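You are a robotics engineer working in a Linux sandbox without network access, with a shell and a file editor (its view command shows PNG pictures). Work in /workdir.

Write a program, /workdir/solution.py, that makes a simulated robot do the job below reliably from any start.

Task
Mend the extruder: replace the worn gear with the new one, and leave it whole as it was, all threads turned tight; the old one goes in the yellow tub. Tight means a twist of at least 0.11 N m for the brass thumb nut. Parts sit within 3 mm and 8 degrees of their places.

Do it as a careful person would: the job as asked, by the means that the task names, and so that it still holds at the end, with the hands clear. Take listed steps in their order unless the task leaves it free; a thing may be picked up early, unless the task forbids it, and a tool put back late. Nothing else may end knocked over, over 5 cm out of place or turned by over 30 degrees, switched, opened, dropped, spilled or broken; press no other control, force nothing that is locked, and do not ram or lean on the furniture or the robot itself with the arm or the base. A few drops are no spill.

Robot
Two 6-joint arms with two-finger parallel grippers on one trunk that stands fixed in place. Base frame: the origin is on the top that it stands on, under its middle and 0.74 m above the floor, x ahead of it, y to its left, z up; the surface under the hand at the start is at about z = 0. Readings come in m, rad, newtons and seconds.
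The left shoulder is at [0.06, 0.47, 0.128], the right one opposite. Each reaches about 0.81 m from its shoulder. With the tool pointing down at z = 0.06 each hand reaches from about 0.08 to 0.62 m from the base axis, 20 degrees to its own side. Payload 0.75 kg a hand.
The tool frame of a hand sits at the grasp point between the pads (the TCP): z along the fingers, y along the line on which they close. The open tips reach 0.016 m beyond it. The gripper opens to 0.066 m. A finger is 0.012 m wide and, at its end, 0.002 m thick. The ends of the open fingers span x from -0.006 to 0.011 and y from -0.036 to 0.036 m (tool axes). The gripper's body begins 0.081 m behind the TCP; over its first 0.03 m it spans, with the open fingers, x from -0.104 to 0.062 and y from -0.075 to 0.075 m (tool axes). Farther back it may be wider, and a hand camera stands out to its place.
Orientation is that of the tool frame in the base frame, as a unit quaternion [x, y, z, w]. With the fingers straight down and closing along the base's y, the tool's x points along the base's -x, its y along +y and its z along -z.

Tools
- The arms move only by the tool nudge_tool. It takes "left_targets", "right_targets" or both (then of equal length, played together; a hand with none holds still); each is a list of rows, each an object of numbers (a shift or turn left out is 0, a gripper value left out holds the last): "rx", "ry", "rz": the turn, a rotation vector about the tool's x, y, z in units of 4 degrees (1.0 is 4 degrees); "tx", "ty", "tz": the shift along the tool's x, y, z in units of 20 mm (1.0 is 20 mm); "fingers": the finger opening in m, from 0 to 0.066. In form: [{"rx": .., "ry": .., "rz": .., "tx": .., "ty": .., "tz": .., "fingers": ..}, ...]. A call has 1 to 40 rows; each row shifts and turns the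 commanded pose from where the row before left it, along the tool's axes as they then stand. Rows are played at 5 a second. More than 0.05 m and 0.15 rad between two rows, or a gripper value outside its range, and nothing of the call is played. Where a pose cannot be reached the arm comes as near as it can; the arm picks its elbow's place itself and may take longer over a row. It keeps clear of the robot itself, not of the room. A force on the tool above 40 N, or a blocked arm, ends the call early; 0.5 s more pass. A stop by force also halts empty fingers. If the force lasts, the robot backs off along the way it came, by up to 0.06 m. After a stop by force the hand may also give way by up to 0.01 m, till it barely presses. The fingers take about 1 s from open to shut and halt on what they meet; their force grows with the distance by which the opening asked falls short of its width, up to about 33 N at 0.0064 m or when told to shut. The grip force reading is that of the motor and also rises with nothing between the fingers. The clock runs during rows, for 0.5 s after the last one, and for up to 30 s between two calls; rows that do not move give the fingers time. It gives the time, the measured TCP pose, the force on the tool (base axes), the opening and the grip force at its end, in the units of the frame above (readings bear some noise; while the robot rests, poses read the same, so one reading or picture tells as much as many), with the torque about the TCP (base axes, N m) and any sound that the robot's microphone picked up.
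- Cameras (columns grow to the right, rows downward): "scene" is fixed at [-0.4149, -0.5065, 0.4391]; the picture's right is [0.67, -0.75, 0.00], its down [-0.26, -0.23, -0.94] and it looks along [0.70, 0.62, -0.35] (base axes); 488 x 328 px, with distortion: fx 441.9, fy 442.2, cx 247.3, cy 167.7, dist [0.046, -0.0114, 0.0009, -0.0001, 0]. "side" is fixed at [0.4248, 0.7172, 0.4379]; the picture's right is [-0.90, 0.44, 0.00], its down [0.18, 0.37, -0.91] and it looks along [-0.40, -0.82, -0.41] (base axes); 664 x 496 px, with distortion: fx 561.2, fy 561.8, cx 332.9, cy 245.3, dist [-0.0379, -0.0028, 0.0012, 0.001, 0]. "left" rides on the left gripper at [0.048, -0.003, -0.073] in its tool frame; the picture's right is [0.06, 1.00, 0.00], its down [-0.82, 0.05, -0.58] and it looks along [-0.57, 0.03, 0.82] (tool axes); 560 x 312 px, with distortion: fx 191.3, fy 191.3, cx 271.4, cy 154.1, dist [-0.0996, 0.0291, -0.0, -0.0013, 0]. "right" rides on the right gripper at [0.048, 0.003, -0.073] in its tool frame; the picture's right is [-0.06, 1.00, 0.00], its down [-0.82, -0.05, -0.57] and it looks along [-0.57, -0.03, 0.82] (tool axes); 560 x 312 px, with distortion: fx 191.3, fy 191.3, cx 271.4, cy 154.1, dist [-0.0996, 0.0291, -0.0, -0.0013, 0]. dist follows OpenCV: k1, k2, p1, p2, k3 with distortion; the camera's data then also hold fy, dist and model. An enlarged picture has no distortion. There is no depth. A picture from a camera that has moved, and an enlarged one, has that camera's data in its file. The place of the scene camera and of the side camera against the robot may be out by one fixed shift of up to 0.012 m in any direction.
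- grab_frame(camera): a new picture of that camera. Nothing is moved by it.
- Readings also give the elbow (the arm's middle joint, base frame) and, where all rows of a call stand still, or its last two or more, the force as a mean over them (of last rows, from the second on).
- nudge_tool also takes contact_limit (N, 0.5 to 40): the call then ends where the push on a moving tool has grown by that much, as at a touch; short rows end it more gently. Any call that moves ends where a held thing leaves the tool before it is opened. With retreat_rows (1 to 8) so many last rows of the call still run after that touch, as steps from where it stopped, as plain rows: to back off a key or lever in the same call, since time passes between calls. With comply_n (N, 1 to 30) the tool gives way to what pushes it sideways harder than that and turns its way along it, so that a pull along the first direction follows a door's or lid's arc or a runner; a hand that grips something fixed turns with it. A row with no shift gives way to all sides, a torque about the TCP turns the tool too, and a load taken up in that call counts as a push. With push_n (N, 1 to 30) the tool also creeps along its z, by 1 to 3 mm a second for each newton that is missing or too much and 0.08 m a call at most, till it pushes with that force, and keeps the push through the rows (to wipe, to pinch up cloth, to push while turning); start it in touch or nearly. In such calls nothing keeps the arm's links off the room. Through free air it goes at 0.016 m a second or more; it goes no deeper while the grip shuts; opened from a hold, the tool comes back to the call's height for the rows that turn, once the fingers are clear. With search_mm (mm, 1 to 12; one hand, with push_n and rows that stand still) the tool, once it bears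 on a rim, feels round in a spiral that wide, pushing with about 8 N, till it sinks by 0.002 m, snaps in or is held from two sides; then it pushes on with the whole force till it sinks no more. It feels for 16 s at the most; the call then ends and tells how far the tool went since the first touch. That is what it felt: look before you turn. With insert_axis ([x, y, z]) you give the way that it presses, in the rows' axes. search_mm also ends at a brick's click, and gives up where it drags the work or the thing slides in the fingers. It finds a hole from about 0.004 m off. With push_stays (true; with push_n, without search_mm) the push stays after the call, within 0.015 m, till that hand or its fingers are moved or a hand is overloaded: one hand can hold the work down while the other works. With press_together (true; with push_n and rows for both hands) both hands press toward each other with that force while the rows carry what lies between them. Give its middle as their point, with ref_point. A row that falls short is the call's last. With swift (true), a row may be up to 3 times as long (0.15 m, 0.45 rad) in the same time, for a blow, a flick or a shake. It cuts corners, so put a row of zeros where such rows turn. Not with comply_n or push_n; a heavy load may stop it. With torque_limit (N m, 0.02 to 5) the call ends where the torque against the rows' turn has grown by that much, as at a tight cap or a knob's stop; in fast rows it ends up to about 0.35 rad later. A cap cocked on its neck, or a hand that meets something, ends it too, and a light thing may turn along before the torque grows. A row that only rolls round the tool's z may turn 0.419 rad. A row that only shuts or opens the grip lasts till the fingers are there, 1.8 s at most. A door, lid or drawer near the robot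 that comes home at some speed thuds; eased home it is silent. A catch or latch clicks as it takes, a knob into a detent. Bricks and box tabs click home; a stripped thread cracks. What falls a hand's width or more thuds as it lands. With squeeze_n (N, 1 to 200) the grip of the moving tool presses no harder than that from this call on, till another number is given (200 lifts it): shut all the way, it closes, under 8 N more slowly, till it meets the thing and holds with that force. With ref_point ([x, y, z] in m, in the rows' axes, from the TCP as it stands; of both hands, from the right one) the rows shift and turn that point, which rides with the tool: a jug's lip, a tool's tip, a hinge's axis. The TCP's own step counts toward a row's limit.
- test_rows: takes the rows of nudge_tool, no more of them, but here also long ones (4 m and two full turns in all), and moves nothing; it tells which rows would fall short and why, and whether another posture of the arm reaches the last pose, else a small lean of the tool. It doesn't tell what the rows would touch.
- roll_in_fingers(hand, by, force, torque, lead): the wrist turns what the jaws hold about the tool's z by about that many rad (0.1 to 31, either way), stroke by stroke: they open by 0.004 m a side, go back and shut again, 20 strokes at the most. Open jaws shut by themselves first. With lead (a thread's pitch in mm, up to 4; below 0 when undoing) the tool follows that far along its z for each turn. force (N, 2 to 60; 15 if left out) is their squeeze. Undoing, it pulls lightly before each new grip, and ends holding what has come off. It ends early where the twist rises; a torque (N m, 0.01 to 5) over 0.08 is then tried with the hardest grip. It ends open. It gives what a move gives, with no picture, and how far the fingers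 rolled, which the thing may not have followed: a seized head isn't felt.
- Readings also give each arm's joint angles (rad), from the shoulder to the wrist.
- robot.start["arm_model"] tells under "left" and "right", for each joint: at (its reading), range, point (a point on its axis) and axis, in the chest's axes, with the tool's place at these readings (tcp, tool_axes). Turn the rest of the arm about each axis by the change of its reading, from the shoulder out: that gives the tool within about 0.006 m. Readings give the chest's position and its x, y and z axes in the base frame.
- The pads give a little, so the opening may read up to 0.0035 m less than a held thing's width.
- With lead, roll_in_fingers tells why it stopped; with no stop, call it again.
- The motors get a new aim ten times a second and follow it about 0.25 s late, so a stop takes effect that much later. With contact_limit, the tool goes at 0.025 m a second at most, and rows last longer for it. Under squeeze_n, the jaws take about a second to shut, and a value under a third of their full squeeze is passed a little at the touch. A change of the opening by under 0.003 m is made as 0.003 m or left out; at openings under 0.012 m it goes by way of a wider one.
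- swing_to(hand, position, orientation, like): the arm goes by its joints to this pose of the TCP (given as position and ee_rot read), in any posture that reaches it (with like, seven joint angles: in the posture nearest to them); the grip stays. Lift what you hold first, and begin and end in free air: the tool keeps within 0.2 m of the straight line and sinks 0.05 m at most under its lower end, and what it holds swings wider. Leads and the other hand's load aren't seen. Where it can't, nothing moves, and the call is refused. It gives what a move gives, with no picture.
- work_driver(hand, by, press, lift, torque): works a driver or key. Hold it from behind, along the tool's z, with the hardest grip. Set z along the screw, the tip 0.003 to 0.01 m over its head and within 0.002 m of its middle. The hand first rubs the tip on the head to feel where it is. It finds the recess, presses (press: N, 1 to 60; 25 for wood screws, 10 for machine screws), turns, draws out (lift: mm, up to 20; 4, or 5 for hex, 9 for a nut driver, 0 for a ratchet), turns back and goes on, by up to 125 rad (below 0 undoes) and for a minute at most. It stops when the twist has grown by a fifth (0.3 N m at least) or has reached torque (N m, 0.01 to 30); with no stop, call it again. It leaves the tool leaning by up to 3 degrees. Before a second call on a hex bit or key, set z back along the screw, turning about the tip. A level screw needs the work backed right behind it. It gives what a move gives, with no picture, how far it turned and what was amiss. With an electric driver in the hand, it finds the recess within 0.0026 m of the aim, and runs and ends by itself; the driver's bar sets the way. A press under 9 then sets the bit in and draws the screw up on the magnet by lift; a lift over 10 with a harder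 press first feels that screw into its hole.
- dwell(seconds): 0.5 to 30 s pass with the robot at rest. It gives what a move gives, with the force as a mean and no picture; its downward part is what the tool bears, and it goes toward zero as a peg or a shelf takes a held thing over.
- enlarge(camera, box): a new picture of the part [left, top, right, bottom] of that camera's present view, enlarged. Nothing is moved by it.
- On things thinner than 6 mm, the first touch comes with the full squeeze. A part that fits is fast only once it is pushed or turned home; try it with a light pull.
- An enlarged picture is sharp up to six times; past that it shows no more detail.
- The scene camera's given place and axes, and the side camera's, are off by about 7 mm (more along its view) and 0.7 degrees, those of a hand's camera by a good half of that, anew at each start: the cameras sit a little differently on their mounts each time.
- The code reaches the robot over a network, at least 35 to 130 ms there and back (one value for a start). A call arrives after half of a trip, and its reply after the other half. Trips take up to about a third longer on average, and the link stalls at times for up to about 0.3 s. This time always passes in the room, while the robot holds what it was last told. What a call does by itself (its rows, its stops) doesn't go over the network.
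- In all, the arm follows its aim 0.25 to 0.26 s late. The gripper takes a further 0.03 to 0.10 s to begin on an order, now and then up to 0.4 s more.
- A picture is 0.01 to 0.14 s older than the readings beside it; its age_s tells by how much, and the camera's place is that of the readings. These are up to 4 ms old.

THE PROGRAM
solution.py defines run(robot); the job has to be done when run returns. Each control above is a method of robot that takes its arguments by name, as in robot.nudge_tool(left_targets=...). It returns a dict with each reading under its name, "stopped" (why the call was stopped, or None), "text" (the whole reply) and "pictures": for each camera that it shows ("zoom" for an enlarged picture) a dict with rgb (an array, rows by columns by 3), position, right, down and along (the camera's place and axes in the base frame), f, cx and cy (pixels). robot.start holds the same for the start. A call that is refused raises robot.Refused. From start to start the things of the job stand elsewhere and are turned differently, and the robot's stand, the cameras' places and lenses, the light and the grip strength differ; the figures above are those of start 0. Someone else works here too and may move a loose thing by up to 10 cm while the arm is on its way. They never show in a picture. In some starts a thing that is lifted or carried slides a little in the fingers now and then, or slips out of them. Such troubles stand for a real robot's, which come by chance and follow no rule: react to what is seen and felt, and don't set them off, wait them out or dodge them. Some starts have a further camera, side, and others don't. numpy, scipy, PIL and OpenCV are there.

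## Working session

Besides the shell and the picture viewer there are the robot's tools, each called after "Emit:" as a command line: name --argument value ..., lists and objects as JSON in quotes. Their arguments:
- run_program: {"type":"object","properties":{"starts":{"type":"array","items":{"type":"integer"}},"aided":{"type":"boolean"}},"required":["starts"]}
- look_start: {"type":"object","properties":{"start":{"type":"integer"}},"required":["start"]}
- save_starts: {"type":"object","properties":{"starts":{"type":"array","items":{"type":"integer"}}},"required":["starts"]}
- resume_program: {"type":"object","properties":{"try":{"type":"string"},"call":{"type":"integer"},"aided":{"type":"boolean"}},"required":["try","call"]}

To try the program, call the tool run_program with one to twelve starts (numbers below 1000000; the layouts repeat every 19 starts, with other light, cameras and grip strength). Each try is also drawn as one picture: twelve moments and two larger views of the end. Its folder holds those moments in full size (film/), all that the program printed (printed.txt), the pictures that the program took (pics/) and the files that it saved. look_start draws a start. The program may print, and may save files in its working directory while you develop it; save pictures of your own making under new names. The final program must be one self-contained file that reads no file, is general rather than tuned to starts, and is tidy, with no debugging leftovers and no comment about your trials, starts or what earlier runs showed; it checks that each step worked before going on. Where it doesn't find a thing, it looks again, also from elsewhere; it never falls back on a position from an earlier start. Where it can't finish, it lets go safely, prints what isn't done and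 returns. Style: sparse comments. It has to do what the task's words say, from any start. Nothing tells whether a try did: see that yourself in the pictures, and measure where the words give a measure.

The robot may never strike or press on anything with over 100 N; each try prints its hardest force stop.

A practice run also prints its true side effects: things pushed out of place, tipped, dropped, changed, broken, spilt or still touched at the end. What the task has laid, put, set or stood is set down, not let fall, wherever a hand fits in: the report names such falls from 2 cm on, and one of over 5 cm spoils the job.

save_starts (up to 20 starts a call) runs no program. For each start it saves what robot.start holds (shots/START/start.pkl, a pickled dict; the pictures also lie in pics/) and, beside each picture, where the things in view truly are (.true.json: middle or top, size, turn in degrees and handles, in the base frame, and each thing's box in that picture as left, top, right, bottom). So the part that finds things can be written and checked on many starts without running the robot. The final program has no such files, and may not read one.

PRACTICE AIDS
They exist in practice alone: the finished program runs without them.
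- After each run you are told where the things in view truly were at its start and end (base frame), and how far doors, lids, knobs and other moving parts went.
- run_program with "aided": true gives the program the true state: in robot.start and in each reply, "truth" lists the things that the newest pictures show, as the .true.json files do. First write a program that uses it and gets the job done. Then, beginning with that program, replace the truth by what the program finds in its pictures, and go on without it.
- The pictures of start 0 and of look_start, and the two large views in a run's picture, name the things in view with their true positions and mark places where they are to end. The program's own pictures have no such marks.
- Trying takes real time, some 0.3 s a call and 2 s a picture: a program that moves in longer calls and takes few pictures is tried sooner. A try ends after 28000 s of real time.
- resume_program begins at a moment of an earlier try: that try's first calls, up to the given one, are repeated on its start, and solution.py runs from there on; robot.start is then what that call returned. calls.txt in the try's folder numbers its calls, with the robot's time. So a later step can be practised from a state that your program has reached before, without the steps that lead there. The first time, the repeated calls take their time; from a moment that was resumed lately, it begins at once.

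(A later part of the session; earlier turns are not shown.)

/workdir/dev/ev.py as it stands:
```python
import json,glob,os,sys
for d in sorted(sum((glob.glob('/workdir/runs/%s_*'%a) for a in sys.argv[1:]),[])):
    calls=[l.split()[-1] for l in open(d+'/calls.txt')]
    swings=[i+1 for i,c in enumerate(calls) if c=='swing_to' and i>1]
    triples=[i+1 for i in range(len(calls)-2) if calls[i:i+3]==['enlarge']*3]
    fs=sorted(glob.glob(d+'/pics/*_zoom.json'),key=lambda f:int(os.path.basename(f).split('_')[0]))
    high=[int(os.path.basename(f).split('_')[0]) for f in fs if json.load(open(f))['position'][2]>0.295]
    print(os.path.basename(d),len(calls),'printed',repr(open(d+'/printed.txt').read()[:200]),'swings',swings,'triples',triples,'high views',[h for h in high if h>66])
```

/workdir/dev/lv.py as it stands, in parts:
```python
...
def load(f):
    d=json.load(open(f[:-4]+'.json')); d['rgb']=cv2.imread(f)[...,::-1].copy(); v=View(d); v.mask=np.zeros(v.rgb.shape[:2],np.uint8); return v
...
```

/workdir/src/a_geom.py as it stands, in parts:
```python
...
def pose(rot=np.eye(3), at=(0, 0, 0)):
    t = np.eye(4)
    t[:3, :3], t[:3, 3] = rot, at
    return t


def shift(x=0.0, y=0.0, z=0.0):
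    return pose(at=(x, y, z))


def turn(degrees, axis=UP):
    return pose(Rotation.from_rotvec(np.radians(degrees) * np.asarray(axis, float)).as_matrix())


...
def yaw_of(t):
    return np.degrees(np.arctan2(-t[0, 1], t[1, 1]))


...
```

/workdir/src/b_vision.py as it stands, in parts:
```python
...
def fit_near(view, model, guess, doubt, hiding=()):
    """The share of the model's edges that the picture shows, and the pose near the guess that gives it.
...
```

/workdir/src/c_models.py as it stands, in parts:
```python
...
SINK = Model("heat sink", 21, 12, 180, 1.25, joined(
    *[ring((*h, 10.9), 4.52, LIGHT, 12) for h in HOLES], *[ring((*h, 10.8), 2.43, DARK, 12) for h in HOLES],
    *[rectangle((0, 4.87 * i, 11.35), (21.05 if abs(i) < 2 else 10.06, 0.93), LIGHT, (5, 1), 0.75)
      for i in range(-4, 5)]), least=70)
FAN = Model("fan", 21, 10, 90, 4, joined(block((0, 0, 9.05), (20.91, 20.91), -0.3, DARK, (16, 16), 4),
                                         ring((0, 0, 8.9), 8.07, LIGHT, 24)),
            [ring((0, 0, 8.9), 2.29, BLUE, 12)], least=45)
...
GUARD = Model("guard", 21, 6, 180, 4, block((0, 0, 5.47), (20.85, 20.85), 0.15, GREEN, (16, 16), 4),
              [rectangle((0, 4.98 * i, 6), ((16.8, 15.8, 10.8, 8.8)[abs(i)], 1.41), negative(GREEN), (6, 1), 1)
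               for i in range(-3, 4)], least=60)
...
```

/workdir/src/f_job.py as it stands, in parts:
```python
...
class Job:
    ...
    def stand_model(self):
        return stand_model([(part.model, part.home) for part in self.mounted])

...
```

Emit:
run_program --starts '[170,171,172,173,174,175,176,177,178,179,180,181]'

```text
start 170: the program ran to its end; ended at 868 s after 609 calls; force stops 0; side effects: none; picture: runs/060_start170/film.png
truly, at the start (base frame, m): extruder motor middle [0.198, 0.048, 0.053], turned -60.0 degrees; idler lever middle [0.2, 0.031, 0.06], turned -60.0 degrees; aluminium spacer middle [0.177, 0.054, 0.06], turned -60.0 degrees; heat sink middle [0.198, 0.048, 0.076], turned -60.0 degrees; cooling fan middle [0.198, 0.048, 0.087], turned -60.0 degrees; fan guard middle [0.198, 0.048, 0.095], turned -60.0 degrees; new gear middle [0.206, 0.286, 0.012], turned -58.0 degrees; brass thumb nut middle [0.177, 0.054, 0.104], turned -60.0 degrees; brass thumb nut middle [0.22, 0.042, 0.104], turned -60.0 degrees; worn gear middle [0.198, 0.048, 0.06], turned -60.0 degrees; yellow tub top [0.185, -0.241, 0.004], turned -82.0 degrees; extruder leaflet middle [0.41, 0.0, 0.133], turned -92.0 degrees; spare part dish middle [0.206, 0.286, 0.006], turned -58.0 degrees; yellow tub middle [0.185, -0.241, 0.015], turned -82.0 degrees
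truly, at the end (base frame, m): extruder motor middle [0.198, 0.048, 0.053], turned -61.0 degrees; idler lever middle [0.199, 0.031, 0.06], turned -61.0 degrees; aluminium spacer middle [0.177, 0.054, 0.06], turned -61.0 degrees; heat sink middle [0.198, 0.048, 0.076], turned -61.0 degrees; cooling fan middle [0.198, 0.048, 0.087], turned -60.0 degrees; fan guard middle [0.197, 0.048, 0.095], turned -61.0 degrees; new gear middle [0.198, 0.048, 0.06], turned -28.0 degrees; brass thumb nut middle [0.177, 0.054, 0.104], turned -104.0 degrees; brass thumb nut middle [0.219, 0.042, 0.104], turned -138.0 degrees; worn gear middle [0.187, -0.235, 0.012], turned -153.0 degrees; yellow tub top [0.185, -0.24, 0.004], turned -83.0 degrees; spare part dish middle [0.206, 0.286, 0.006], turned -58.0 degrees; teal t-shirt middle [0.307, -0.552, 0.048], its own corners (two of the hem, then the upper outer ends) [[0.213, -0.561, 0.007], [0.318, -0.533, 0.006], [0.227, -0.681, 0.016], [0.238, -0.493, 0.005]], the middle of its top edge [0.418, -0.585, 0.009], 12% lying open; yellow tub middle [0.185, -0.24, 0.015], turned -83.0 degrees; wash basket middle [0.315, -0.575, 0.043], turned -90.0 degrees

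start 171: the program ran to its end; ended at 825 s after 593 calls; force stops 0; side effects: none; picture: runs/060_start171/film.png
truly, at the start (base frame, m): extruder motor middle [0.184, -0.008, 0.053], turned -44.0 degrees; idler lever middle [0.19, -0.024, 0.06], turned -44.0 degrees; aluminium spacer middle [0.162, -0.008, 0.06], turned -44.0 degrees; heat sink middle [0.184, -0.008, 0.076], turned -44.0 degrees; cooling fan middle [0.184, -0.008, 0.087], turned -44.0 degrees; fan guard middle [0.184, -0.008, 0.095], turned -44.0 degrees; new gear middle [0.281, 0.289, 0.012], turned -87.0 degrees; brass thumb nut middle [0.162, -0.008, 0.104], turned -44.0 degrees; brass thumb nut middle [0.206, -0.007, 0.104], turned -44.0 degrees; worn gear middle [0.184, -0.008, 0.06], turned -44.0 degrees; yellow tub top [0.196, -0.211, 0.004], turned -97.0 degrees; extruder leaflet middle [0.424, -0.04, 0.133], turned -96.0 degrees; yellow tub middle [0.196, -0.211, 0.015], turned -97.0 degrees; spare part dish middle [0.281, 0.289, 0.006], turned -87.0 degrees; teal t-shirt middle [0.357, -0.502, 0.048], its own corners (two of the hem, then the upper outer ends) [[0.263, -0.511, 0.007], [0.368, -0.483, 0.006], [0.277, -0.631, 0.016], [0.288, -0.443, 0.005]], the middle of its top edge [0.468, -0.535, 0.009], 12% lying open
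truly, at the end (base frame, m): extruder motor middle [0.184, -0.007, 0.053], turned -44.0 degrees; idler lever middle [0.19, -0.024, 0.06], turned -44.0 degrees; aluminium spacer middle [0.163, -0.008, 0.06], turned -44.0 degrees; heat sink middle [0.185, -0.007, 0.076], turned -44.0 degrees; cooling fan middle [0.185, -0.008, 0.087], turned -44.0 degrees; fan guard middle [0.184, -0.007, 0.095], turned -44.0 degrees; new gear middle [0.184, -0.008, 0.06], turned -56.0 degrees; brass thumb nut middle [0.162, -0.008, 0.104], turned -144.0 degrees; brass thumb nut middle [0.206, -0.007, 0.104], turned -48.0 degrees; worn gear middle [0.196, -0.207, 0.012], turned -151.0 degrees; yellow tub top [0.196, -0.21, 0.004], turned -97.0 degrees; teal t-shirt middle [0.357, -0.502, 0.048], its own corners (two of the hem, then the upper outer ends) [[0.263, -0.511, 0.007], [0.368, -0.483, 0.006], [0.277, -0.631, 0.016], [0.288, -0.443, 0.005]], the middle of its top edge [0.468, -0.535, 0.009], 12% lying open; spare part dish middle [0.281, 0.289, 0.006], turned -87.0 degrees; yellow tub middle [0.196, -0.21, 0.015], turned -97.0 degrees; wash basket middle [0.365, -0.525, 0.043], turned -90.0 degrees

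start 172: the program ran to its end; ended at 907 s after 650 calls; force stops 0; side effects: none; picture: runs/060_start172/film.png
truly, at the start (base frame, m): extruder motor middle [0.153, -0.081, 0.053], turned -45.0 degrees; idler lever middle [0.159, -0.097, 0.06], turned -45.0 degrees; aluminium spacer middle [0.131, -0.081, 0.06], turned -45.0 degrees; heat sink middle [0.153, -0.081, 0.076], turned -45.0 degrees; cooling fan middle [0.153, -0.081, 0.087], turned -45.0 degrees; fan guard middle [0.153, -0.081, 0.095], turned -45.0 degrees; new gear middle [0.348, 0.274, 0.012], turned -91.0 degrees; brass thumb nut middle [0.131, -0.081, 0.104], turned -45.0 degrees; brass thumb nut middle [0.175, -0.081, 0.104], turned -45.0 degrees; worn gear middle [0.153, -0.081, 0.06], turned -45.0 degrees; yellow tub top [0.313, -0.285, 0.004], turned -99.0 degrees; yellow tub middle [0.313, -0.285, 0.015], turned -99.0 degrees; teal t-shirt middle [0.507, -0.552, 0.048], its own corners (two of the hem, then the upper outer ends) [[0.413, -0.561, 0.007], [0.517, -0.534, 0.006], [0.426, -0.682, 0.016], [0.438, -0.493, 0.005]], the middle of its top edge [0.617, -0.585, 0.009], 12% lying open; wash basket middle [0.515, -0.575, 0.043], turned -90.0 degrees; spare part dish middle [0.348, 0.274, 0.006], turned -91.0 degrees; extruder leaflet middle [0.585, -0.052, 0.133], turned -93.0 degrees
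truly, at the end (base frame, m): extruder motor middle [0.153, -0.082, 0.053], turned -45.0 degrees; idler lever middle [0.158, -0.098, 0.06], turned -45.0 degrees; aluminium spacer middle [0.131, -0.082, 0.06], turned -45.0 degrees; heat sink middle [0.153, -0.081, 0.076], turned -45.0 degrees; cooling fan middle [0.153, -0.081, 0.087], turned -45.0 degrees; fan guard middle [0.152, -0.081, 0.095], turned -45.0 degrees; new gear middle [0.152, -0.081, 0.06], turned -12.0 degrees; brass thumb nut middle [0.131, -0.082, 0.104], turned -61.0 degrees; brass thumb nut middle [0.174, -0.081, 0.104], turned -35.0 degrees; worn gear middle [0.316, -0.282, 0.012], turned -176.0 degrees; yellow tub top [0.313, -0.285, 0.004], turned -99.0 degrees; yellow tub middle [0.313, -0.285, 0.015], turned -99.0 degrees; spare part dish middle [0.348, 0.274, 0.006], turned -91.0 degrees; teal t-shirt middle [0.507, -0.552, 0.048], its own corners (two of the hem, then the upper outer ends) [[0.413, -0.561, 0.007], [0.517, -0.534, 0.006], [0.426, -0.682, 0.016], [0.438, -0.493, 0.005]], the middle of its top edge [0.617, -0.585, 0.009], 12% lying open; wash basket middle [0.515, -0.575, 0.043], turned -90.0 degrees

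start 173: the program ran to its end; ended at 892 s after 647 calls; force stops 0; side effects: none; picture: runs/060_start173/film.png
truly, at the start (base frame, m): extruder motor middle [0.245, -0.084, 0.053], turned -124.0 degrees; idler lever middle [0.23, -0.093, 0.06], turned -124.0 degrees; aluminium spacer middle [0.24, -0.063, 0.06], turned -124.0 degrees; heat sink middle [0.245, -0.084, 0.076], turned -124.0 degrees; cooling fan middle [0.245, -0.084, 0.087], turned -124.0 degrees; fan guard middle [0.245, -0.084, 0.095], turned -124.0 degrees; new gear middle [0.241, 0.195, 0.012], turned -128.0 degrees; brass thumb nut middle [0.24, -0.063, 0.104], turned -124.0 degrees; brass thumb nut middle [0.249, -0.106, 0.104], turned -124.0 degrees; worn gear middle [0.245, -0.084, 0.06], turned -124.0 degrees; yellow tub top [0.238, -0.277, 0.004], turned -107.0 degrees; extruder leaflet middle [0.453, -0.077, 0.133], turned -90.0 degrees; yellow tub middle [0.238, -0.277, 0.015], turned -107.0 degrees; spare part dish middle [0.241, 0.195, 0.006], turned -128.0 degrees; teal t-shirt middle [0.357, -0.602, 0.048], its own corners (two of the hem, then the upper outer ends) [[0.263, -0.611, 0.007], [0.367, -0.584, 0.006], [0.276, -0.732, 0.016], [0.288, -0.543, 0.005]], the middle of its top edge [0.467, -0.635, 0.009], 12% lying open
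truly, at the end (base frame, m): extruder motor middle [0.244, -0.084, 0.053], turned -123.0 degrees; idler lever middle [0.23, -0.093, 0.06], turned -124.0 degrees; aluminium spacer middle [0.24, -0.063, 0.06], turned -124.0 degrees; heat sink middle [0.245, -0.084, 0.076], turned -123.0 degrees; cooling fan middle [0.244, -0.084, 0.087], turned -123.0 degrees; fan guard middle [0.245, -0.084, 0.095], turned -124.0 degrees; new gear middle [0.245, -0.085, 0.06], turned -167.0 degrees; brass thumb nut middle [0.24, -0.063, 0.104], turned 175.0 degrees; brass thumb nut middle [0.249, -0.106, 0.104], turned 165.0 degrees; worn gear middle [0.238, -0.272, 0.012], turned -169.0 degrees; yellow tub top [0.238, -0.277, 0.004], turned -107.0 degrees; yellow tub middle [0.238, -0.277, 0.015], turned -107.0 degrees; spare part dish middle [0.241, 0.195, 0.006], turned -128.0 degrees; teal t-shirt middle [0.357, -0.602, 0.048], its own corners (two of the hem, then the upper outer ends) [[0.263, -0.611, 0.007], [0.367, -0.584, 0.006], [0.276, -0.732, 0.016], [0.288, -0.543, 0.005]], the middle of its top edge [0.467, -0.635, 0.009], 12% lying open; wash basket middle [0.365, -0.625, 0.043], turned -90.0 degrees; extruder leaflet middle [0.453, -0.077, 0.133], turned -90.0 degrees

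start 174: the program ran to its end; ended at 907 s after 640 calls; force stops 0; side effects: none; picture: runs/060_start174/film.png
truly, at the start (base frame, m): extruder motor middle [0.287, -0.065, 0.053], turned -71.0 degrees; idler lever middle [0.285, -0.082, 0.06], turned -71.0 degrees; aluminium spacer middle [0.268, -0.055, 0.06], turned -71.0 degrees; heat sink middle [0.287, -0.065, 0.076], turned -71.0 degrees; cooling fan middle [0.287, -0.065, 0.087], turned -71.0 degrees; fan guard middle [0.287, -0.065, 0.095], turned -71.0 degrees; new gear middle [0.246, 0.238, 0.012], turned -81.0 degrees; brass thumb nut middle [0.268, -0.055, 0.104], turned -71.0 degrees; brass thumb nut middle [0.307, -0.075, 0.104], turned -71.0 degrees; worn gear middle [0.287, -0.065, 0.06], turned -71.0 degrees; yellow tub top [0.334, -0.257, 0.004], turned -96.0 degrees; extruder leaflet middle [0.506, 0.058, 0.133], turned -84.0 degrees; yellow tub middle [0.334, -0.257, 0.015], turned -96.0 degrees; spare part dish middle [0.246, 0.238, 0.006], turned -81.0 degrees; teal t-shirt middle [0.407, -0.552, 0.048], its own corners (two of the hem, then the upper outer ends) [[0.313, -0.56, 0.007], [0.418, -0.533, 0.006], [0.327, -0.681, 0.016], [0.338, -0.493, 0.005]], the middle of its top edge [0.518, -0.585, 0.009], 12% lying open; wash basket middle [0.415, -0.575, 0.043], turned -90.0 degrees
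truly, at the end (base frame, m): extruder motor middle [0.288, -0.065, 0.053], turned -71.0 degrees; idler lever middle [0.286, -0.082, 0.06], turned -71.0 degrees; aluminium spacer middle [0.268, -0.056, 0.06], turned -71.0 degrees; heat sink middle [0.289, -0.065, 0.076], turned -71.0 degrees; cooling fan middle [0.288, -0.066, 0.087], turned -71.0 degrees; fan guard middle [0.288, -0.065, 0.095], turned -71.0 degrees; new gear middle [0.288, -0.065, 0.06], turned -70.0 degrees; brass thumb nut middle [0.268, -0.056, 0.104], turned -103.0 degrees; brass thumb nut middle [0.308, -0.075, 0.104], turned -84.0 degrees; worn gear middle [0.336, -0.257, 0.012], turned -176.0 degrees; yellow tub top [0.334, -0.257, 0.004], turned -96.0 degrees; spare part dish middle [0.246, 0.238, 0.006], turned -81.0 degrees; yellow tub middle [0.334, -0.257, 0.015], turned -96.0 degrees; teal t-shirt middle [0.407, -0.552, 0.048], its own corners (two of the hem, then the upper outer ends) [[0.313, -0.56, 0.007], [0.418, -0.533, 0.006], [0.327, -0.681, 0.016], [0.338, -0.493, 0.005]], the middle of its top edge [0.518, -0.585, 0.009], 12% lying open; wash basket middle [0.415, -0.575, 0.043], turned -90.0 degrees

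start 175: the program ran to its end; ended at 829 s after 632 calls; force stops 0; side effects: none; picture: runs/060_start175/film.png
truly, at the start (base frame, m): extruder motor middle [0.214, -0.04, 0.053], turned -102.0 degrees; idler lever middle [0.203, -0.053, 0.06], turned -102.0 degrees; aluminium spacer middle [0.202, -0.021, 0.06], turned -102.0 degrees; heat sink middle [0.214, -0.04, 0.076], turned -102.0 degrees; cooling fan middle [0.214, -0.04, 0.087], turned -102.0 degrees; fan guard middle [0.214, -0.04, 0.095], turned -102.0 degrees; new gear middle [0.289, 0.274, 0.012], turned -80.0 degrees; brass thumb nut middle [0.202, -0.021, 0.104], turned -102.0 degrees; brass thumb nut middle [0.226, -0.058, 0.104], turned -102.0 degrees; worn gear middle [0.214, -0.04, 0.06], turned -102.0 degrees; yellow tub top [0.245, -0.247, 0.004], turned -95.0 degrees; yellow tub middle [0.245, -0.247, 0.015], turned -95.0 degrees; extruder leaflet middle [0.49, -0.031, 0.133], turned -88.0 degrees; spare part dish middle [0.289, 0.274, 0.006], turned -80.0 degrees; teal t-shirt middle [0.407, -0.552, 0.048], its own corners (two of the hem, then the upper outer ends) [[0.313, -0.561, 0.007], [0.417, -0.534, 0.006], [0.326, -0.682, 0.016], [0.338, -0.493, 0.005]], the middle of its top edge [0.517, -0.585, 0.009], 12% lying open
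truly, at the end (base frame, m): extruder motor middle [0.214, -0.04, 0.053], turned -103.0 degrees; idler lever middle [0.203, -0.054, 0.06], turned -103.0 degrees; aluminium spacer middle [0.202, -0.022, 0.06], turned -103.0 degrees; heat sink middle [0.214, -0.04, 0.076], turned -103.0 degrees; cooling fan middle [0.214, -0.04, 0.087], turned -103.0 degrees; fan guard middle [0.214, -0.04, 0.095], turned -103.0 degrees; new gear middle [0.214, -0.04, 0.06], turned -115.0 degrees; brass thumb nut middle [0.202, -0.022, 0.104], turned 178.0 degrees; brass thumb nut middle [0.226, -0.059, 0.104], turned -146.0 degrees; worn gear middle [0.248, -0.242, 0.012], turned -167.0 degrees; yellow tub top [0.246, -0.246, 0.004], turned -95.0 degrees; spare part dish middle [0.289, 0.274, 0.006], turned -80.0 degrees; yellow tub middle [0.246, -0.246, 0.015], turned -95.0 degrees; teal t-shirt middle [0.407, -0.552, 0.048], its own corners (two of the hem, then the upper outer ends) [[0.313, -0.561, 0.007], [0.417, -0.534, 0.006], [0.326, -0.682, 0.016], [0.338, -0.493, 0.005]], the middle of its top edge [0.517, -0.585, 0.009], 12% lying open; wash basket middle [0.415, -0.575, 0.043], turned -90.0 degrees

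start 176: the program ran to its end; ended at 1026 s after 739 calls; force stops 0; side effects: none; picture: runs/060_start176/film.png
truly, at the start (base frame, m): extruder motor middle [0.25, -0.054, 0.053], turned -102.0 degrees; idler lever middle [0.239, -0.067, 0.06], turned -102.0 degrees; aluminium spacer middle [0.238, -0.035, 0.06], turned -102.0 degrees; heat sink middle [0.25, -0.054, 0.076], turned -102.0 degrees; cooling fan middle [0.25, -0.054, 0.087], turned -102.0 degrees; fan guard middle [0.25, -0.054, 0.095], turned -102.0 degrees; new gear middle [0.128, 0.19, 0.012], turned -123.0 degrees; brass thumb nut middle [0.238, -0.035, 0.104], turned -102.0 degrees; brass thumb nut middle [0.262, -0.072, 0.104], turned -102.0 degrees; yellow tub top [0.225, -0.266, 0.004], turned -111.0 degrees; extruder leaflet middle [0.43, 0.005, 0.133], turned -90.0 degrees; yellow tub middle [0.225, -0.266, 0.015], turned -111.0 degrees; spare part dish middle [0.128, 0.19, 0.006], turned -123.0 degrees; teal t-shirt middle [0.307, -0.552, 0.048], its own corners (two of the hem, then the upper outer ends) [[0.213, -0.561, 0.007], [0.318, -0.533, 0.006], [0.227, -0.681, 0.016], [0.238, -0.493, 0.005]], the middle of its top edge [0.418, -0.585, 0.009], 12% lying open
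truly, at the end (base frame, m): extruder motor middle [0.25, -0.054, 0.053], turned -103.0 degrees; idler lever middle [0.24, -0.069, 0.06], turned -101.0 degrees; aluminium spacer middle [0.238, -0.036, 0.06], turned -103.0 degrees; heat sink middle [0.251, -0.054, 0.076], turned -103.0 degrees; cooling fan middle [0.251, -0.054, 0.087], turned -103.0 degrees; fan guard middle [0.251, -0.054, 0.095], turned -103.0 degrees; new gear middle [0.25, -0.054, 0.06], turned -120.0 degrees; brass thumb nut middle [0.238, -0.036, 0.104], turned -162.0 degrees; brass thumb nut middle [0.262, -0.073, 0.104], turned 171.0 degrees; worn gear middle [0.226, -0.26, 0.012], turned -165.0 degrees; yellow tub top [0.225, -0.265, 0.004], turned -111.0 degrees; yellow tub middle [0.225, -0.265, 0.015], turned -111.0 degrees; teal t-shirt middle [0.307, -0.552, 0.048], its own corners (two of the hem, then the upper outer ends) [[0.213, -0.561, 0.007], [0.318, -0.533, 0.006], [0.227, -0.681, 0.016], [0.238, -0.493, 0.005]], the middle of its top edge [0.418, -0.585, 0.009], 12% lying open; wash basket middle [0.315, -0.575, 0.043], turned -90.0 degrees; spare part dish middle [0.128, 0.19, 0.006], turned -123.0 degrees

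start 177: the program ran to its end; ended at 955 s after 666 calls; force stops 0; side effects: none; picture: runs/060_start177/film.png
truly, at the start (base frame, m): extruder motor middle [0.211, 0.017, 0.053], turned -101.0 degrees; idler lever middle [0.2, 0.004, 0.06], turned -101.0 degrees; aluminium spacer middle [0.199, 0.036, 0.06], turned -101.0 degrees; heat sink middle [0.211, 0.017, 0.076], turned -101.0 degrees; cooling fan middle [0.211, 0.017, 0.087], turned -101.0 degrees; fan guard middle [0.211, 0.017, 0.095], turned -101.0 degrees; new gear middle [0.162, 0.193, 0.012], turned -73.0 degrees; brass thumb nut middle [0.199, 0.036, 0.104], turned -101.0 degrees; brass thumb nut middle [0.223, -0.001, 0.104], turned -101.0 degrees; worn gear middle [0.211, 0.017, 0.06], turned -101.0 degrees; yellow tub top [0.203, -0.288, 0.004], turned -64.0 degrees; extruder leaflet middle [0.446, -0.059, 0.133], turned -96.0 degrees; spare part dish middle [0.162, 0.193, 0.006], turned -73.0 degrees; yellow tub middle [0.203, -0.288, 0.015], turned -64.0 degrees; teal t-shirt middle [0.357, -0.552, 0.048], its own corners (two of the hem, then the upper outer ends) [[0.263, -0.561, 0.007], [0.367, -0.534, 0.006], [0.276, -0.682, 0.016], [0.288, -0.493, 0.005]], the middle of its top edge [0.467, -0.585, 0.009], 12% lying open
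truly, at the end (base frame, m): extruder motor middle [0.211, 0.017, 0.053], turned -101.0 degrees; idler lever middle [0.2, 0.004, 0.06], turned -102.0 degrees; aluminium spacer middle [0.198, 0.036, 0.06], turned -102.0 degrees; heat sink middle [0.211, 0.017, 0.076], turned -101.0 degrees; cooling fan middle [0.211, 0.018, 0.087], turned -101.0 degrees; fan guard middle [0.211, 0.017, 0.095], turned -102.0 degrees; new gear middle [0.211, 0.018, 0.06], turned -69.0 degrees; brass thumb nut middle [0.199, 0.036, 0.104], turned 146.0 degrees; brass thumb nut middle [0.223, -0.001, 0.104], turned -175.0 degrees; worn gear middle [0.204, -0.285, 0.012], turned -160.0 degrees; yellow tub top [0.204, -0.288, 0.004], turned -64.0 degrees; yellow tub middle [0.204, -0.288, 0.015], turned -64.0 degrees; teal t-shirt middle [0.357, -0.552, 0.048], its own corners (two of the hem, then the upper outer ends) [[0.263, -0.561, 0.007], [0.367, -0.534, 0.006], [0.276, -0.682, 0.016], [0.288, -0.493, 0.005]], the middle of its top edge [0.467, -0.585, 0.009], 12% lying open; spare part dish middle [0.162, 0.193, 0.006], turned -73.0 degrees; wash basket middle [0.365, -0.575, 0.043], turned -90.0 degrees

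start 178: the program ran to its end; ended at 1093 s after 775 calls; force stops 0; side effects: none; picture: runs/060_start178/film.png
truly, at the start (base frame, m): extruder motor middle [0.206, 0.009, 0.053], turned -80.0 degrees; idler lever middle [0.201, -0.008, 0.06], turned -80.0 degrees; aluminium spacer middle [0.188, 0.022, 0.06], turned -80.0 degrees; heat sink middle [0.206, 0.009, 0.076], turned -80.0 degrees; cooling fan middle [0.206, 0.009, 0.087], turned -80.0 degrees; fan guard middle [0.206, 0.009, 0.095], turned -80.0 degrees; new gear middle [0.219, 0.229, 0.012], turned -123.0 degrees; brass thumb nut middle [0.188, 0.022, 0.104], turned -80.0 degrees; brass thumb nut middle [0.224, -0.003, 0.104], turned -80.0 degrees; worn gear middle [0.206, 0.009, 0.06], turned -80.0 degrees; yellow tub top [0.24, -0.193, 0.004], turned -87.0 degrees; extruder leaflet middle [0.5, -0.042, 0.133], turned -87.0 degrees; yellow tub middle [0.24, -0.193, 0.015], turned -87.0 degrees; spare part dish middle [0.219, 0.229, 0.006], turned -123.0 degrees; teal t-shirt middle [0.407, -0.502, 0.048], its own corners (two of the hem, then the upper outer ends) [[0.313, -0.511, 0.007], [0.417, -0.484, 0.006], [0.326, -0.632, 0.016], [0.338, -0.443, 0.005]], the middle of its top edge [0.517, -0.535, 0.009], 12% lying open
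truly, at the end (base frame, m): extruder motor middle [0.201, 0.016, 0.053], turned -84.0 degrees; idler lever middle [0.195, 0.0, 0.06], turned -85.0 degrees; aluminium spacer middle [0.184, 0.03, 0.06], turned -84.0 degrees; heat sink middle [0.2, 0.016, 0.076], turned -85.0 degrees; cooling fan middle [0.2, 0.016, 0.087], turned -85.0 degrees; fan guard middle [0.201, 0.016, 0.095], turned -85.0 degrees; new gear middle [0.201, 0.016, 0.06], turned -112.0 degrees; brass thumb nut middle [0.184, 0.03, 0.104], turned -156.0 degrees; brass thumb nut middle [0.218, 0.002, 0.104], turned -159.0 degrees; worn gear middle [0.242, -0.19, 0.012], turned -156.0 degrees; yellow tub top [0.241, -0.192, 0.004], turned -87.0 degrees; spare part dish middle [0.219, 0.229, 0.006], turned -123.0 degrees; teal t-shirt middle [0.407, -0.502, 0.048], its own corners (two of the hem, then the upper outer ends) [[0.313, -0.511, 0.007], [0.417, -0.484, 0.006], [0.326, -0.632, 0.016], [0.338, -0.443, 0.005]], the middle of its top edge [0.517, -0.535, 0.009], 12% lying open; yellow tub middle [0.241, -0.192, 0.015], turned -87.0 degrees; wash basket middle [0.415, -0.525, 0.043], turned -90.0 degrees

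start 179: the program ran to its end; ended at 829 s after 619 calls; force stops 0; side effects: none; picture: runs/060_start179/film.png
truly, at the start (base frame, m): extruder motor middle [0.142, -0.092, 0.053], turned -136.0 degrees; idler lever middle [0.125, -0.097, 0.06], turned -136.0 degrees; aluminium spacer middle [0.142, -0.07, 0.06], turned -136.0 degrees; heat sink middle [0.142, -0.092, 0.076], turned -136.0 degrees; cooling fan middle [0.142, -0.092, 0.087], turned -136.0 degrees; fan guard middle [0.142, -0.092, 0.095], turned -136.0 degrees; new gear middle [0.123, 0.233, 0.012], turned -98.0 degrees; brass thumb nut middle [0.142, -0.07, 0.104], turned -136.0 degrees; brass thumb nut middle [0.141, -0.114, 0.104], turned -136.0 degrees; worn gear middle [0.142, -0.092, 0.06], turned -136.0 degrees; yellow tub top [0.14, -0.29, 0.004], turned -68.0 degrees; teal t-shirt middle [0.307, -0.602, 0.048], its own corners (two of the hem, then the upper outer ends) [[0.213, -0.611, 0.007], [0.317, -0.584, 0.006], [0.226, -0.732, 0.016], [0.238, -0.543, 0.005]], the middle of its top edge [0.417, -0.635, 0.009], 12% lying open; wash basket middle [0.315, -0.625, 0.043], turned -90.0 degrees; extruder leaflet middle [0.391, -0.143, 0.133], turned -100.0 degrees; yellow tub middle [0.14, -0.29, 0.015], turned -68.0 degrees; spare part dish middle [0.123, 0.233, 0.006], turned -98.0 degrees
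truly, at the end (base frame, m): extruder motor middle [0.142, -0.092, 0.053], turned -136.0 degrees; idler lever middle [0.125, -0.098, 0.06], turned -135.0 degrees; aluminium spacer middle [0.142, -0.07, 0.06], turned -136.0 degrees; heat sink middle [0.142, -0.092, 0.076], turned -136.0 degrees; cooling fan middle [0.142, -0.092, 0.087], turned -136.0 degrees; fan guard middle [0.142, -0.093, 0.095], turned -136.0 degrees; new gear middle [0.142, -0.092, 0.06], turned -103.0 degrees; brass thumb nut middle [0.142, -0.07, 0.104], turned 138.0 degrees; brass thumb nut middle [0.141, -0.114, 0.104], turned 139.0 degrees; worn gear middle [0.142, -0.287, 0.012], turned -148.0 degrees; yellow tub top [0.14, -0.289, 0.004], turned -68.0 degrees; yellow tub middle [0.14, -0.289, 0.015], turned -68.0 degrees; spare part dish middle [0.123, 0.233, 0.006], turned -98.0 degrees; teal t-shirt middle [0.307, -0.602, 0.048], its own corners (two of the hem, then the upper outer ends) [[0.213, -0.611, 0.007], [0.317, -0.584, 0.006], [0.226, -0.732, 0.016], [0.238, -0.543, 0.005]], the middle of its top edge [0.417, -0.635, 0.009], 12% lying open; extruder leaflet middle [0.391, -0.143, 0.133], turned -100.0 degrees; wash basket middle [0.315, -0.625, 0.043], turned -90.0 degrees

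start 180: the program ran to its end; ended at 846 s after 607 calls; force stops 0; side effects: none; picture: runs/060_start180/film.png
truly, at the start (base frame, m): extruder motor middle [0.195, 0.066, 0.053], turned -123.0 degrees; idler lever middle [0.18, 0.057, 0.06], turned -123.0 degrees; aluminium spacer middle [0.19, 0.087, 0.06], turned -123.0 degrees; heat sink middle [0.195, 0.066, 0.076], turned -123.0 degrees; cooling fan middle [0.195, 0.066, 0.087], turned -123.0 degrees; fan guard middle [0.195, 0.066, 0.095], turned -123.0 degrees; new gear middle [0.188, 0.273, 0.012], turned -79.0 degrees; brass thumb nut middle [0.19, 0.087, 0.104], turned -123.0 degrees; brass thumb nut middle [0.2, 0.044, 0.104], turned -123.0 degrees; worn gear middle [0.195, 0.066, 0.06], turned -123.0 degrees; yellow tub top [0.178, -0.26, 0.004], turned -103.0 degrees; extruder leaflet middle [0.392, 0.04, 0.133], turned -89.0 degrees; spare part dish middle [0.188, 0.273, 0.006], turned -79.0 degrees; yellow tub middle [0.178, -0.26, 0.015], turned -103.0 degrees
truly, at the end (base frame, m): extruder motor middle [0.195, 0.066, 0.053], turned -123.0 degrees; idler lever middle [0.18, 0.056, 0.06], turned -123.0 degrees; aluminium spacer middle [0.19, 0.087, 0.06], turned -123.0 degrees; heat sink middle [0.196, 0.065, 0.076], turned -123.0 degrees; cooling fan middle [0.195, 0.066, 0.087], turned -123.0 degrees; fan guard middle [0.195, 0.066, 0.095], turned -123.0 degrees; new gear middle [0.195, 0.066, 0.06], turned -105.0 degrees; brass thumb nut middle [0.19, 0.087, 0.104], turned 135.0 degrees; brass thumb nut middle [0.2, 0.044, 0.104], turned 132.0 degrees; worn gear middle [0.179, -0.256, 0.012], turned -148.0 degrees; yellow tub top [0.178, -0.259,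 0.004], turned -103.0 degrees; teal t-shirt middle [0.307, -0.552, 0.048], its own corners (two of the hem, then the upper outer ends) [[0.213, -0.561, 0.007], [0.318, -0.533, 0.006], [0.227, -0.681, 0.016], [0.238, -0.493, 0.005]], the middle of its top edge [0.418, -0.585, 0.009], 12% lying open; yellow tub middle [0.178, -0.259, 0.015], turned -103.0 degrees; spare part dish middle [0.188, 0.273, 0.006], turned -79.0 degrees; wash basket middle [0.315, -0.575, 0.043], turned -90.0 degrees; extruder leaflet middle [0.392, 0.04, 0.133], turned -89.0 degrees

start 181: the program ran to its end; ended at 964 s after 698 calls; force stops 0; side effects: none; picture: runs/060_start181/film.png
truly, at the start (base frame, m): extruder motor middle [0.206, 0.101, 0.053], turned -94.0 degrees; idler lever middle [0.198, 0.086, 0.06], turned -94.0 degrees; aluminium spacer middle [0.192, 0.118, 0.06], turned -94.0 degrees; heat sink middle [0.207, 0.101, 0.076], turned -94.0 degrees; cooling fan middle [0.207, 0.101, 0.087], turned -94.0 degrees; fan guard middle [0.207, 0.101, 0.095], turned -94.0 degrees; new gear middle [0.333, 0.263, 0.012], turned -105.0 degrees; brass thumb nut middle [0.192, 0.118, 0.104], turned -94.0 degrees; brass thumb nut middle [0.221, 0.085, 0.104], turned -94.0 degrees; worn gear middle [0.207, 0.101, 0.06], turned -94.0 degrees; yellow tub top [0.256, -0.229, 0.004], turned -51.0 degrees; extruder leaflet middle [0.509, -0.059, 0.133], turned -96.0 degrees; spare part dish middle [0.333, 0.263, 0.006], turned -105.0 degrees; yellow tub middle [0.256, -0.229, 0.015], turned -51.0 degrees
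truly, at the end (base frame, m): extruder motor middle [0.207, 0.101, 0.053], turned -94.0 degrees; idler lever middle [0.198, 0.086, 0.06], turned -94.0 degrees; aluminium spacer middle [0.192, 0.118, 0.06], turned -94.0 degrees; heat sink middle [0.207, 0.101, 0.076], turned -94.0 degrees; cooling fan middle [0.207, 0.101, 0.087], turned -94.0 degrees; fan guard middle [0.207, 0.102, 0.095], turned -94.0 degrees; new gear middle [0.207, 0.101, 0.06], turned -137.0 degrees; brass thumb nut middle [0.192, 0.118, 0.104], turned 157.0 degrees; brass thumb nut middle [0.221, 0.085, 0.104], turned 179.0 degrees; worn gear middle [0.257, -0.227, 0.012], turned -160.0 degrees; yellow tub top [0.257, -0.228, 0.004], turned -51.0 degrees; yellow tub middle [0.257, -0.228, 0.015], turned -51.0 degrees; spare part dish middle [0.333, 0.263, 0.006], turned -105.0 degrees; teal t-shirt middle [0.407, -0.552, 0.048], its own corners (two of the hem, then the upper outer ends) [[0.313, -0.561, 0.007], [0.417, -0.534, 0.006], [0.326, -0.682, 0.016], [0.338, -0.493, 0.005]], the middle of its top edge [0.517, -0.585, 0.009], 12% lying open; wash basket middle [0.415, -0.575, 0.043], turned -90.0 degrees
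```

```bash
cd /workdir && python3 dev/ev.py 060; cat > dev/st_track.py <<'E'
import sys; sys.path.insert(0,'/workdir/dev')
from lv import *
run=sys.argv[1]; x,y,yaw=map(float,sys.argv[2:5]); t0=shift(x,y)@turn(yaw); out=[]
for f in sorted(glob.glob(f'/workdir/runs/{run}/pics/*zoom.png')):
    n=int(f.split('/')[-1].split('_')[0]); v=load(f)
    if v.f>330 or n<60 or np.linalg.norm(v.pose[:2,3]-t0[:2,3])>90: continue
    best=max(((*fit_near(v,m,t0,(24,10,4,12)),m) for m in [stand_model([(SINK,shift(z=70)),(FAN,shift(z=82)),(GUARD,shift(z=92))][:k]) for k in (0,3)]),key=lambda b:b[0])
    sh,t=fit_near(v,best[2],best[1],(5,3,2,3))
    if sh>.55: out.append('%d:%.0f,%.0f,%.1f'%(n,t[0,3],t[1,3],yaw_of(t)))
print(' '.join(out))
E
python3 dev/st_track.py 060_start178 204 12 -82
```

```text
060_start170 609 printed '' swings [352] triples [] high views [401, 402]
060_start171 593 printed '' swings [] triples [] high views []
060_start172 650 printed '' swings [] triples [] high views [297, 298]
060_start173 647 printed '' swings [] triples [] high views []
060_start174 640 printed '' swings [] triples [] high views []
060_start175 632 printed '' swings [331] triples [] high views [377, 378]
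060_start176 739 printed '' swings [] triples [313, 314, 315] high views [356, 357, 358, 359, 360, 362, 363]
060_start177 666 printed '' swings [] triples [] high views []
060_start178 775 printed '' swings [] triples [] high views []
060_start179 619 printed '' swings [] triples [] high views []
060_start180 607 printed '' swings [] triples [] high views []
060_start181 698 printed '' swings [] triples [] high views [373, 374]
68:201,10,-76.4 70:202,10,-76.2 82:203,10,-76.2 90:203,10,-76.2 97:203,11,-75.2 107:204,11,-74.7 117:203,11,-74.8 124:204,12,-73.6 151:201,20,-73.4 153:204,14,-73.4 155:206,15,-73.2 162:206,15,-73.1 168:206,15,-73.1 189:206,15,-73.2 195:205,15,-73.2 204:206,15,-73.2 229:199,19,-73.7 231:202,19,-73.3 256:199,19,-73.7 258:202,19,-73.3 277:199,19,-73.7 279:203,19,-73.2 310:207,7,-79.1 313:209,8,-79.4 351:198,18,-73.6 354:202,18,-73.1 367:202,18,-73.2 386:200,19,-73.5 389:201,19,-73.2 406:203,19,-73.1 427:201,19,-73.1 453:202,19,-73.3 472:206,5,-79.2 491:206,5,-79.2 494:207,5,-79.3 511:206,5,-79.0 514:207,6,-79.3 530:207,5,-79.1 549:201,21,-73.4 552:201,21,-73.3 565:201,21,-73.7 569:200,21,-73.9 571:202,14,-74.0 573:203,14,-73.6 582:204,14,-73.4 588:203,14,-73.9 601:203,15,-74.0 608:203,14,-74.0 617:200,17,-78.0 674:198,23,-80.5 718:193,23,-81.0 725:192,23,-80.9 731:193,16,-81.0 733:195,16,-80.8 747:195,16,-80.6 753:195,16,-80.7 760:195,16,-80.7 770:195,16,-80.7 778:195,16,-80.6 793:195,16,-80.6 830:196,22,-80.9
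```

```bash
cd /workdir && cat src/*.py | cmp - solution.py && cmp solution.py dev/clean_060.py && wc -l solution.py && ls && cat dev/sheet.py && cat dev/cm.py && python3 dev/ev.py 060
```

```text
1469 solution.py
__pycache__
dev
pics
runs
shots
solution.py
src
start0
import sys,glob,cv2,numpy as np
run,cols,w=sys.argv[1],int(sys.argv[2]),int(sys.argv[3]); lo,hi=int(sys.argv[4]),int(sys.argv[5])
ims=[]
for f in sorted(glob.glob(f'/workdir/runs/{run}/pics/*zoom.png'),key=lambda f:int(f.split('/')[-1].split('_')[0])):
    n=int(f.split('/')[-1].split('_')[0])
    if lo<=n<=hi:
        im=cv2.resize(cv2.imread(f),(w,int(w*312/560)),interpolation=cv2.INTER_AREA); im=(255*(im/255.)**.75).astype(np.uint8); cv2.putText(im,str(n),(3,14),0,.5,(0,255,255)); ims.append(im)
while len(ims)%cols: ims.append(ims[0]*0)
cv2.imwrite('/workdir/pics/m.png',np.vstack([np.hstack(ims[i:i+cols]) for i in range(0,len(ims),cols)]))
import sys,glob
run,lo,hi=sys.argv[1],int(sys.argv[2]),int(sys.argv[3])
pics=sorted(int(f.split('/')[-1].split('_')[0]) for f in glob.glob(f'/workdir/runs/{run}/pics/*zoom.png'))
k=0; out=[]; last=0
for l in open(f'/workdir/runs/{run}/calls.txt'):
    n,t,_,name=l.split()[:4]
    if name=='enlarge': out.append((pics[k],f'[{n} pic{pics[k]}]')); k+=1
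    else: out.append((pics[min(k,len(pics)-1)],f'{n}({float(t)-last:.1f})'))
    last=float(t)
print(' '.join(s for p,s in out if lo<=p<=hi))
060_start170 609 printed '' swings [352] triples [] high views [401, 402]
060_start171 593 printed '' swings [] triples [] high views []
060_start172 650 printed '' swings [] triples [] high views [297, 298]
060_start173 647 printed '' swings [] triples [] high views []
060_start174 640 printed '' swings [] triples [] high views []
060_start175 632 printed '' swings [331] triples [] high views [377, 378]
060_start176 739 printed '' swings [] triples [313, 314, 315] high views [356, 357, 358, 359, 360, 362, 363]
060_start177 666 printed '' swings [] triples [] high views []
060_start178 775 printed '' swings [] triples [] high views []
060_start179 619 printed '' swings [] triples [] high views []
060_start180 607 printed '' swings [] triples [] high views []
060_start181 698 printed '' swings [] triples [] high views [373, 374]
```

```bash
cd /workdir && python3 dev/sheet.py 060_start170 5 330 375 425 && cp pics/m.png pics/m170.png && python3 dev/sheet.py 060_start175 5 330 352 400 && cp pics/m.png pics/m175.png && python3 dev/sheet.py 060_start176 5 330 335 385 && cp pics/m.png pics/m176.png && python3 dev/cm.py 060_start170 375 425 && echo && python3 dev/cm.py 060_start175 352 400 && echo && python3 dev/cm.py 060_start176 335 385; ls runs/060_start170
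```

```text
330(1.4) 331(1.4) [332 pic376] 333(2.3) [334 pic378] 335(1.3) 336(1.2) [337 pic381] [338 pic382] 339(1.1) 340(1.2) 341(2.5) 342(2.0) [343 pic388] 344(1.9) [345 pic390] 346(1.5) 347(1.3) 348(1.9) 349(1.4) [350 pic395] 351(2.3) 352(0.8) 353(1.8) 354(1.7) 355(1.8) [356 pic401] [357 pic402] 358(8.0) 359(1.9) 360(2.0) [361 pic407] 362(1.9) [363 pic409] 364(1.5) 365(1.3) 366(1.9) 367(1.4) [368 pic414] 369(3.0) 370(2.4) [371 pic417] 372(1.1) [373 pic419] [374 pic420] 375(1.5) 376(1.2) [377 pic423] 378(1.5) [379 pic425]

307(1.3) 308(1.4) 309(1.3) 310(1.3) [311 pic353] 312(2.9) [313 pic355] 314(1.3) 315(1.1) [316 pic358] [317 pic359] 318(1.0) 319(1.6) 320(1.9) 321(2.0) [322 pic365] 323(2.0) [324 pic367] 325(1.4) 326(1.1) 327(1.9) 328(1.3) [329 pic372] 330(3.3) 331(0.7) 332(1.6) 333(1.7) [334 pic377] [335 pic378] 336(5.2) 337(2.1) 338(1.9) [339 pic383] 340(1.9) [341 pic385] 342(1.4) 343(1.2) 344(1.8) 345(1.4) [346 pic390] 347(2.8) 348(2.0) [349 pic393] 350(1.0) [351 pic395] [352 pic396]

287(1.4) 288(1.4) 289(1.5) 290(1.6) 291(1.4) 292(1.6) [293 pic335] 294(2.6) 295(2.0) [296 pic338] 297(2.7) 298(1.5) 299(1.2) 300(1.4) [301 pic343] 302(2.7) 303(3.6) 304(1.0) 305(4.7) 306(1.6) [307 pic350] 308(1.9) [309 pic352] 310(1.1) 311(2.8) 312(1.8) [313 pic356] [314 pic357] [315 pic358] [316 pic359] [317 pic360] 318(1.3) [319 pic362] [320 pic363] 321(3.1) 322(1.0) 323(3.5) 324(1.8) [325 pic369] 326(1.6) [327 pic371] 328(1.5) 329(1.4) 330(1.6) 331(1.5) 332(1.4) [333 pic377] 334(4.8) 335(2.0) [336 pic380] 337(2.8) 338(1.8) 339(1.3) 340(1.4) [341 pic385]
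calls.txt
film
film.png
pics
printed.txt
solution.py
```

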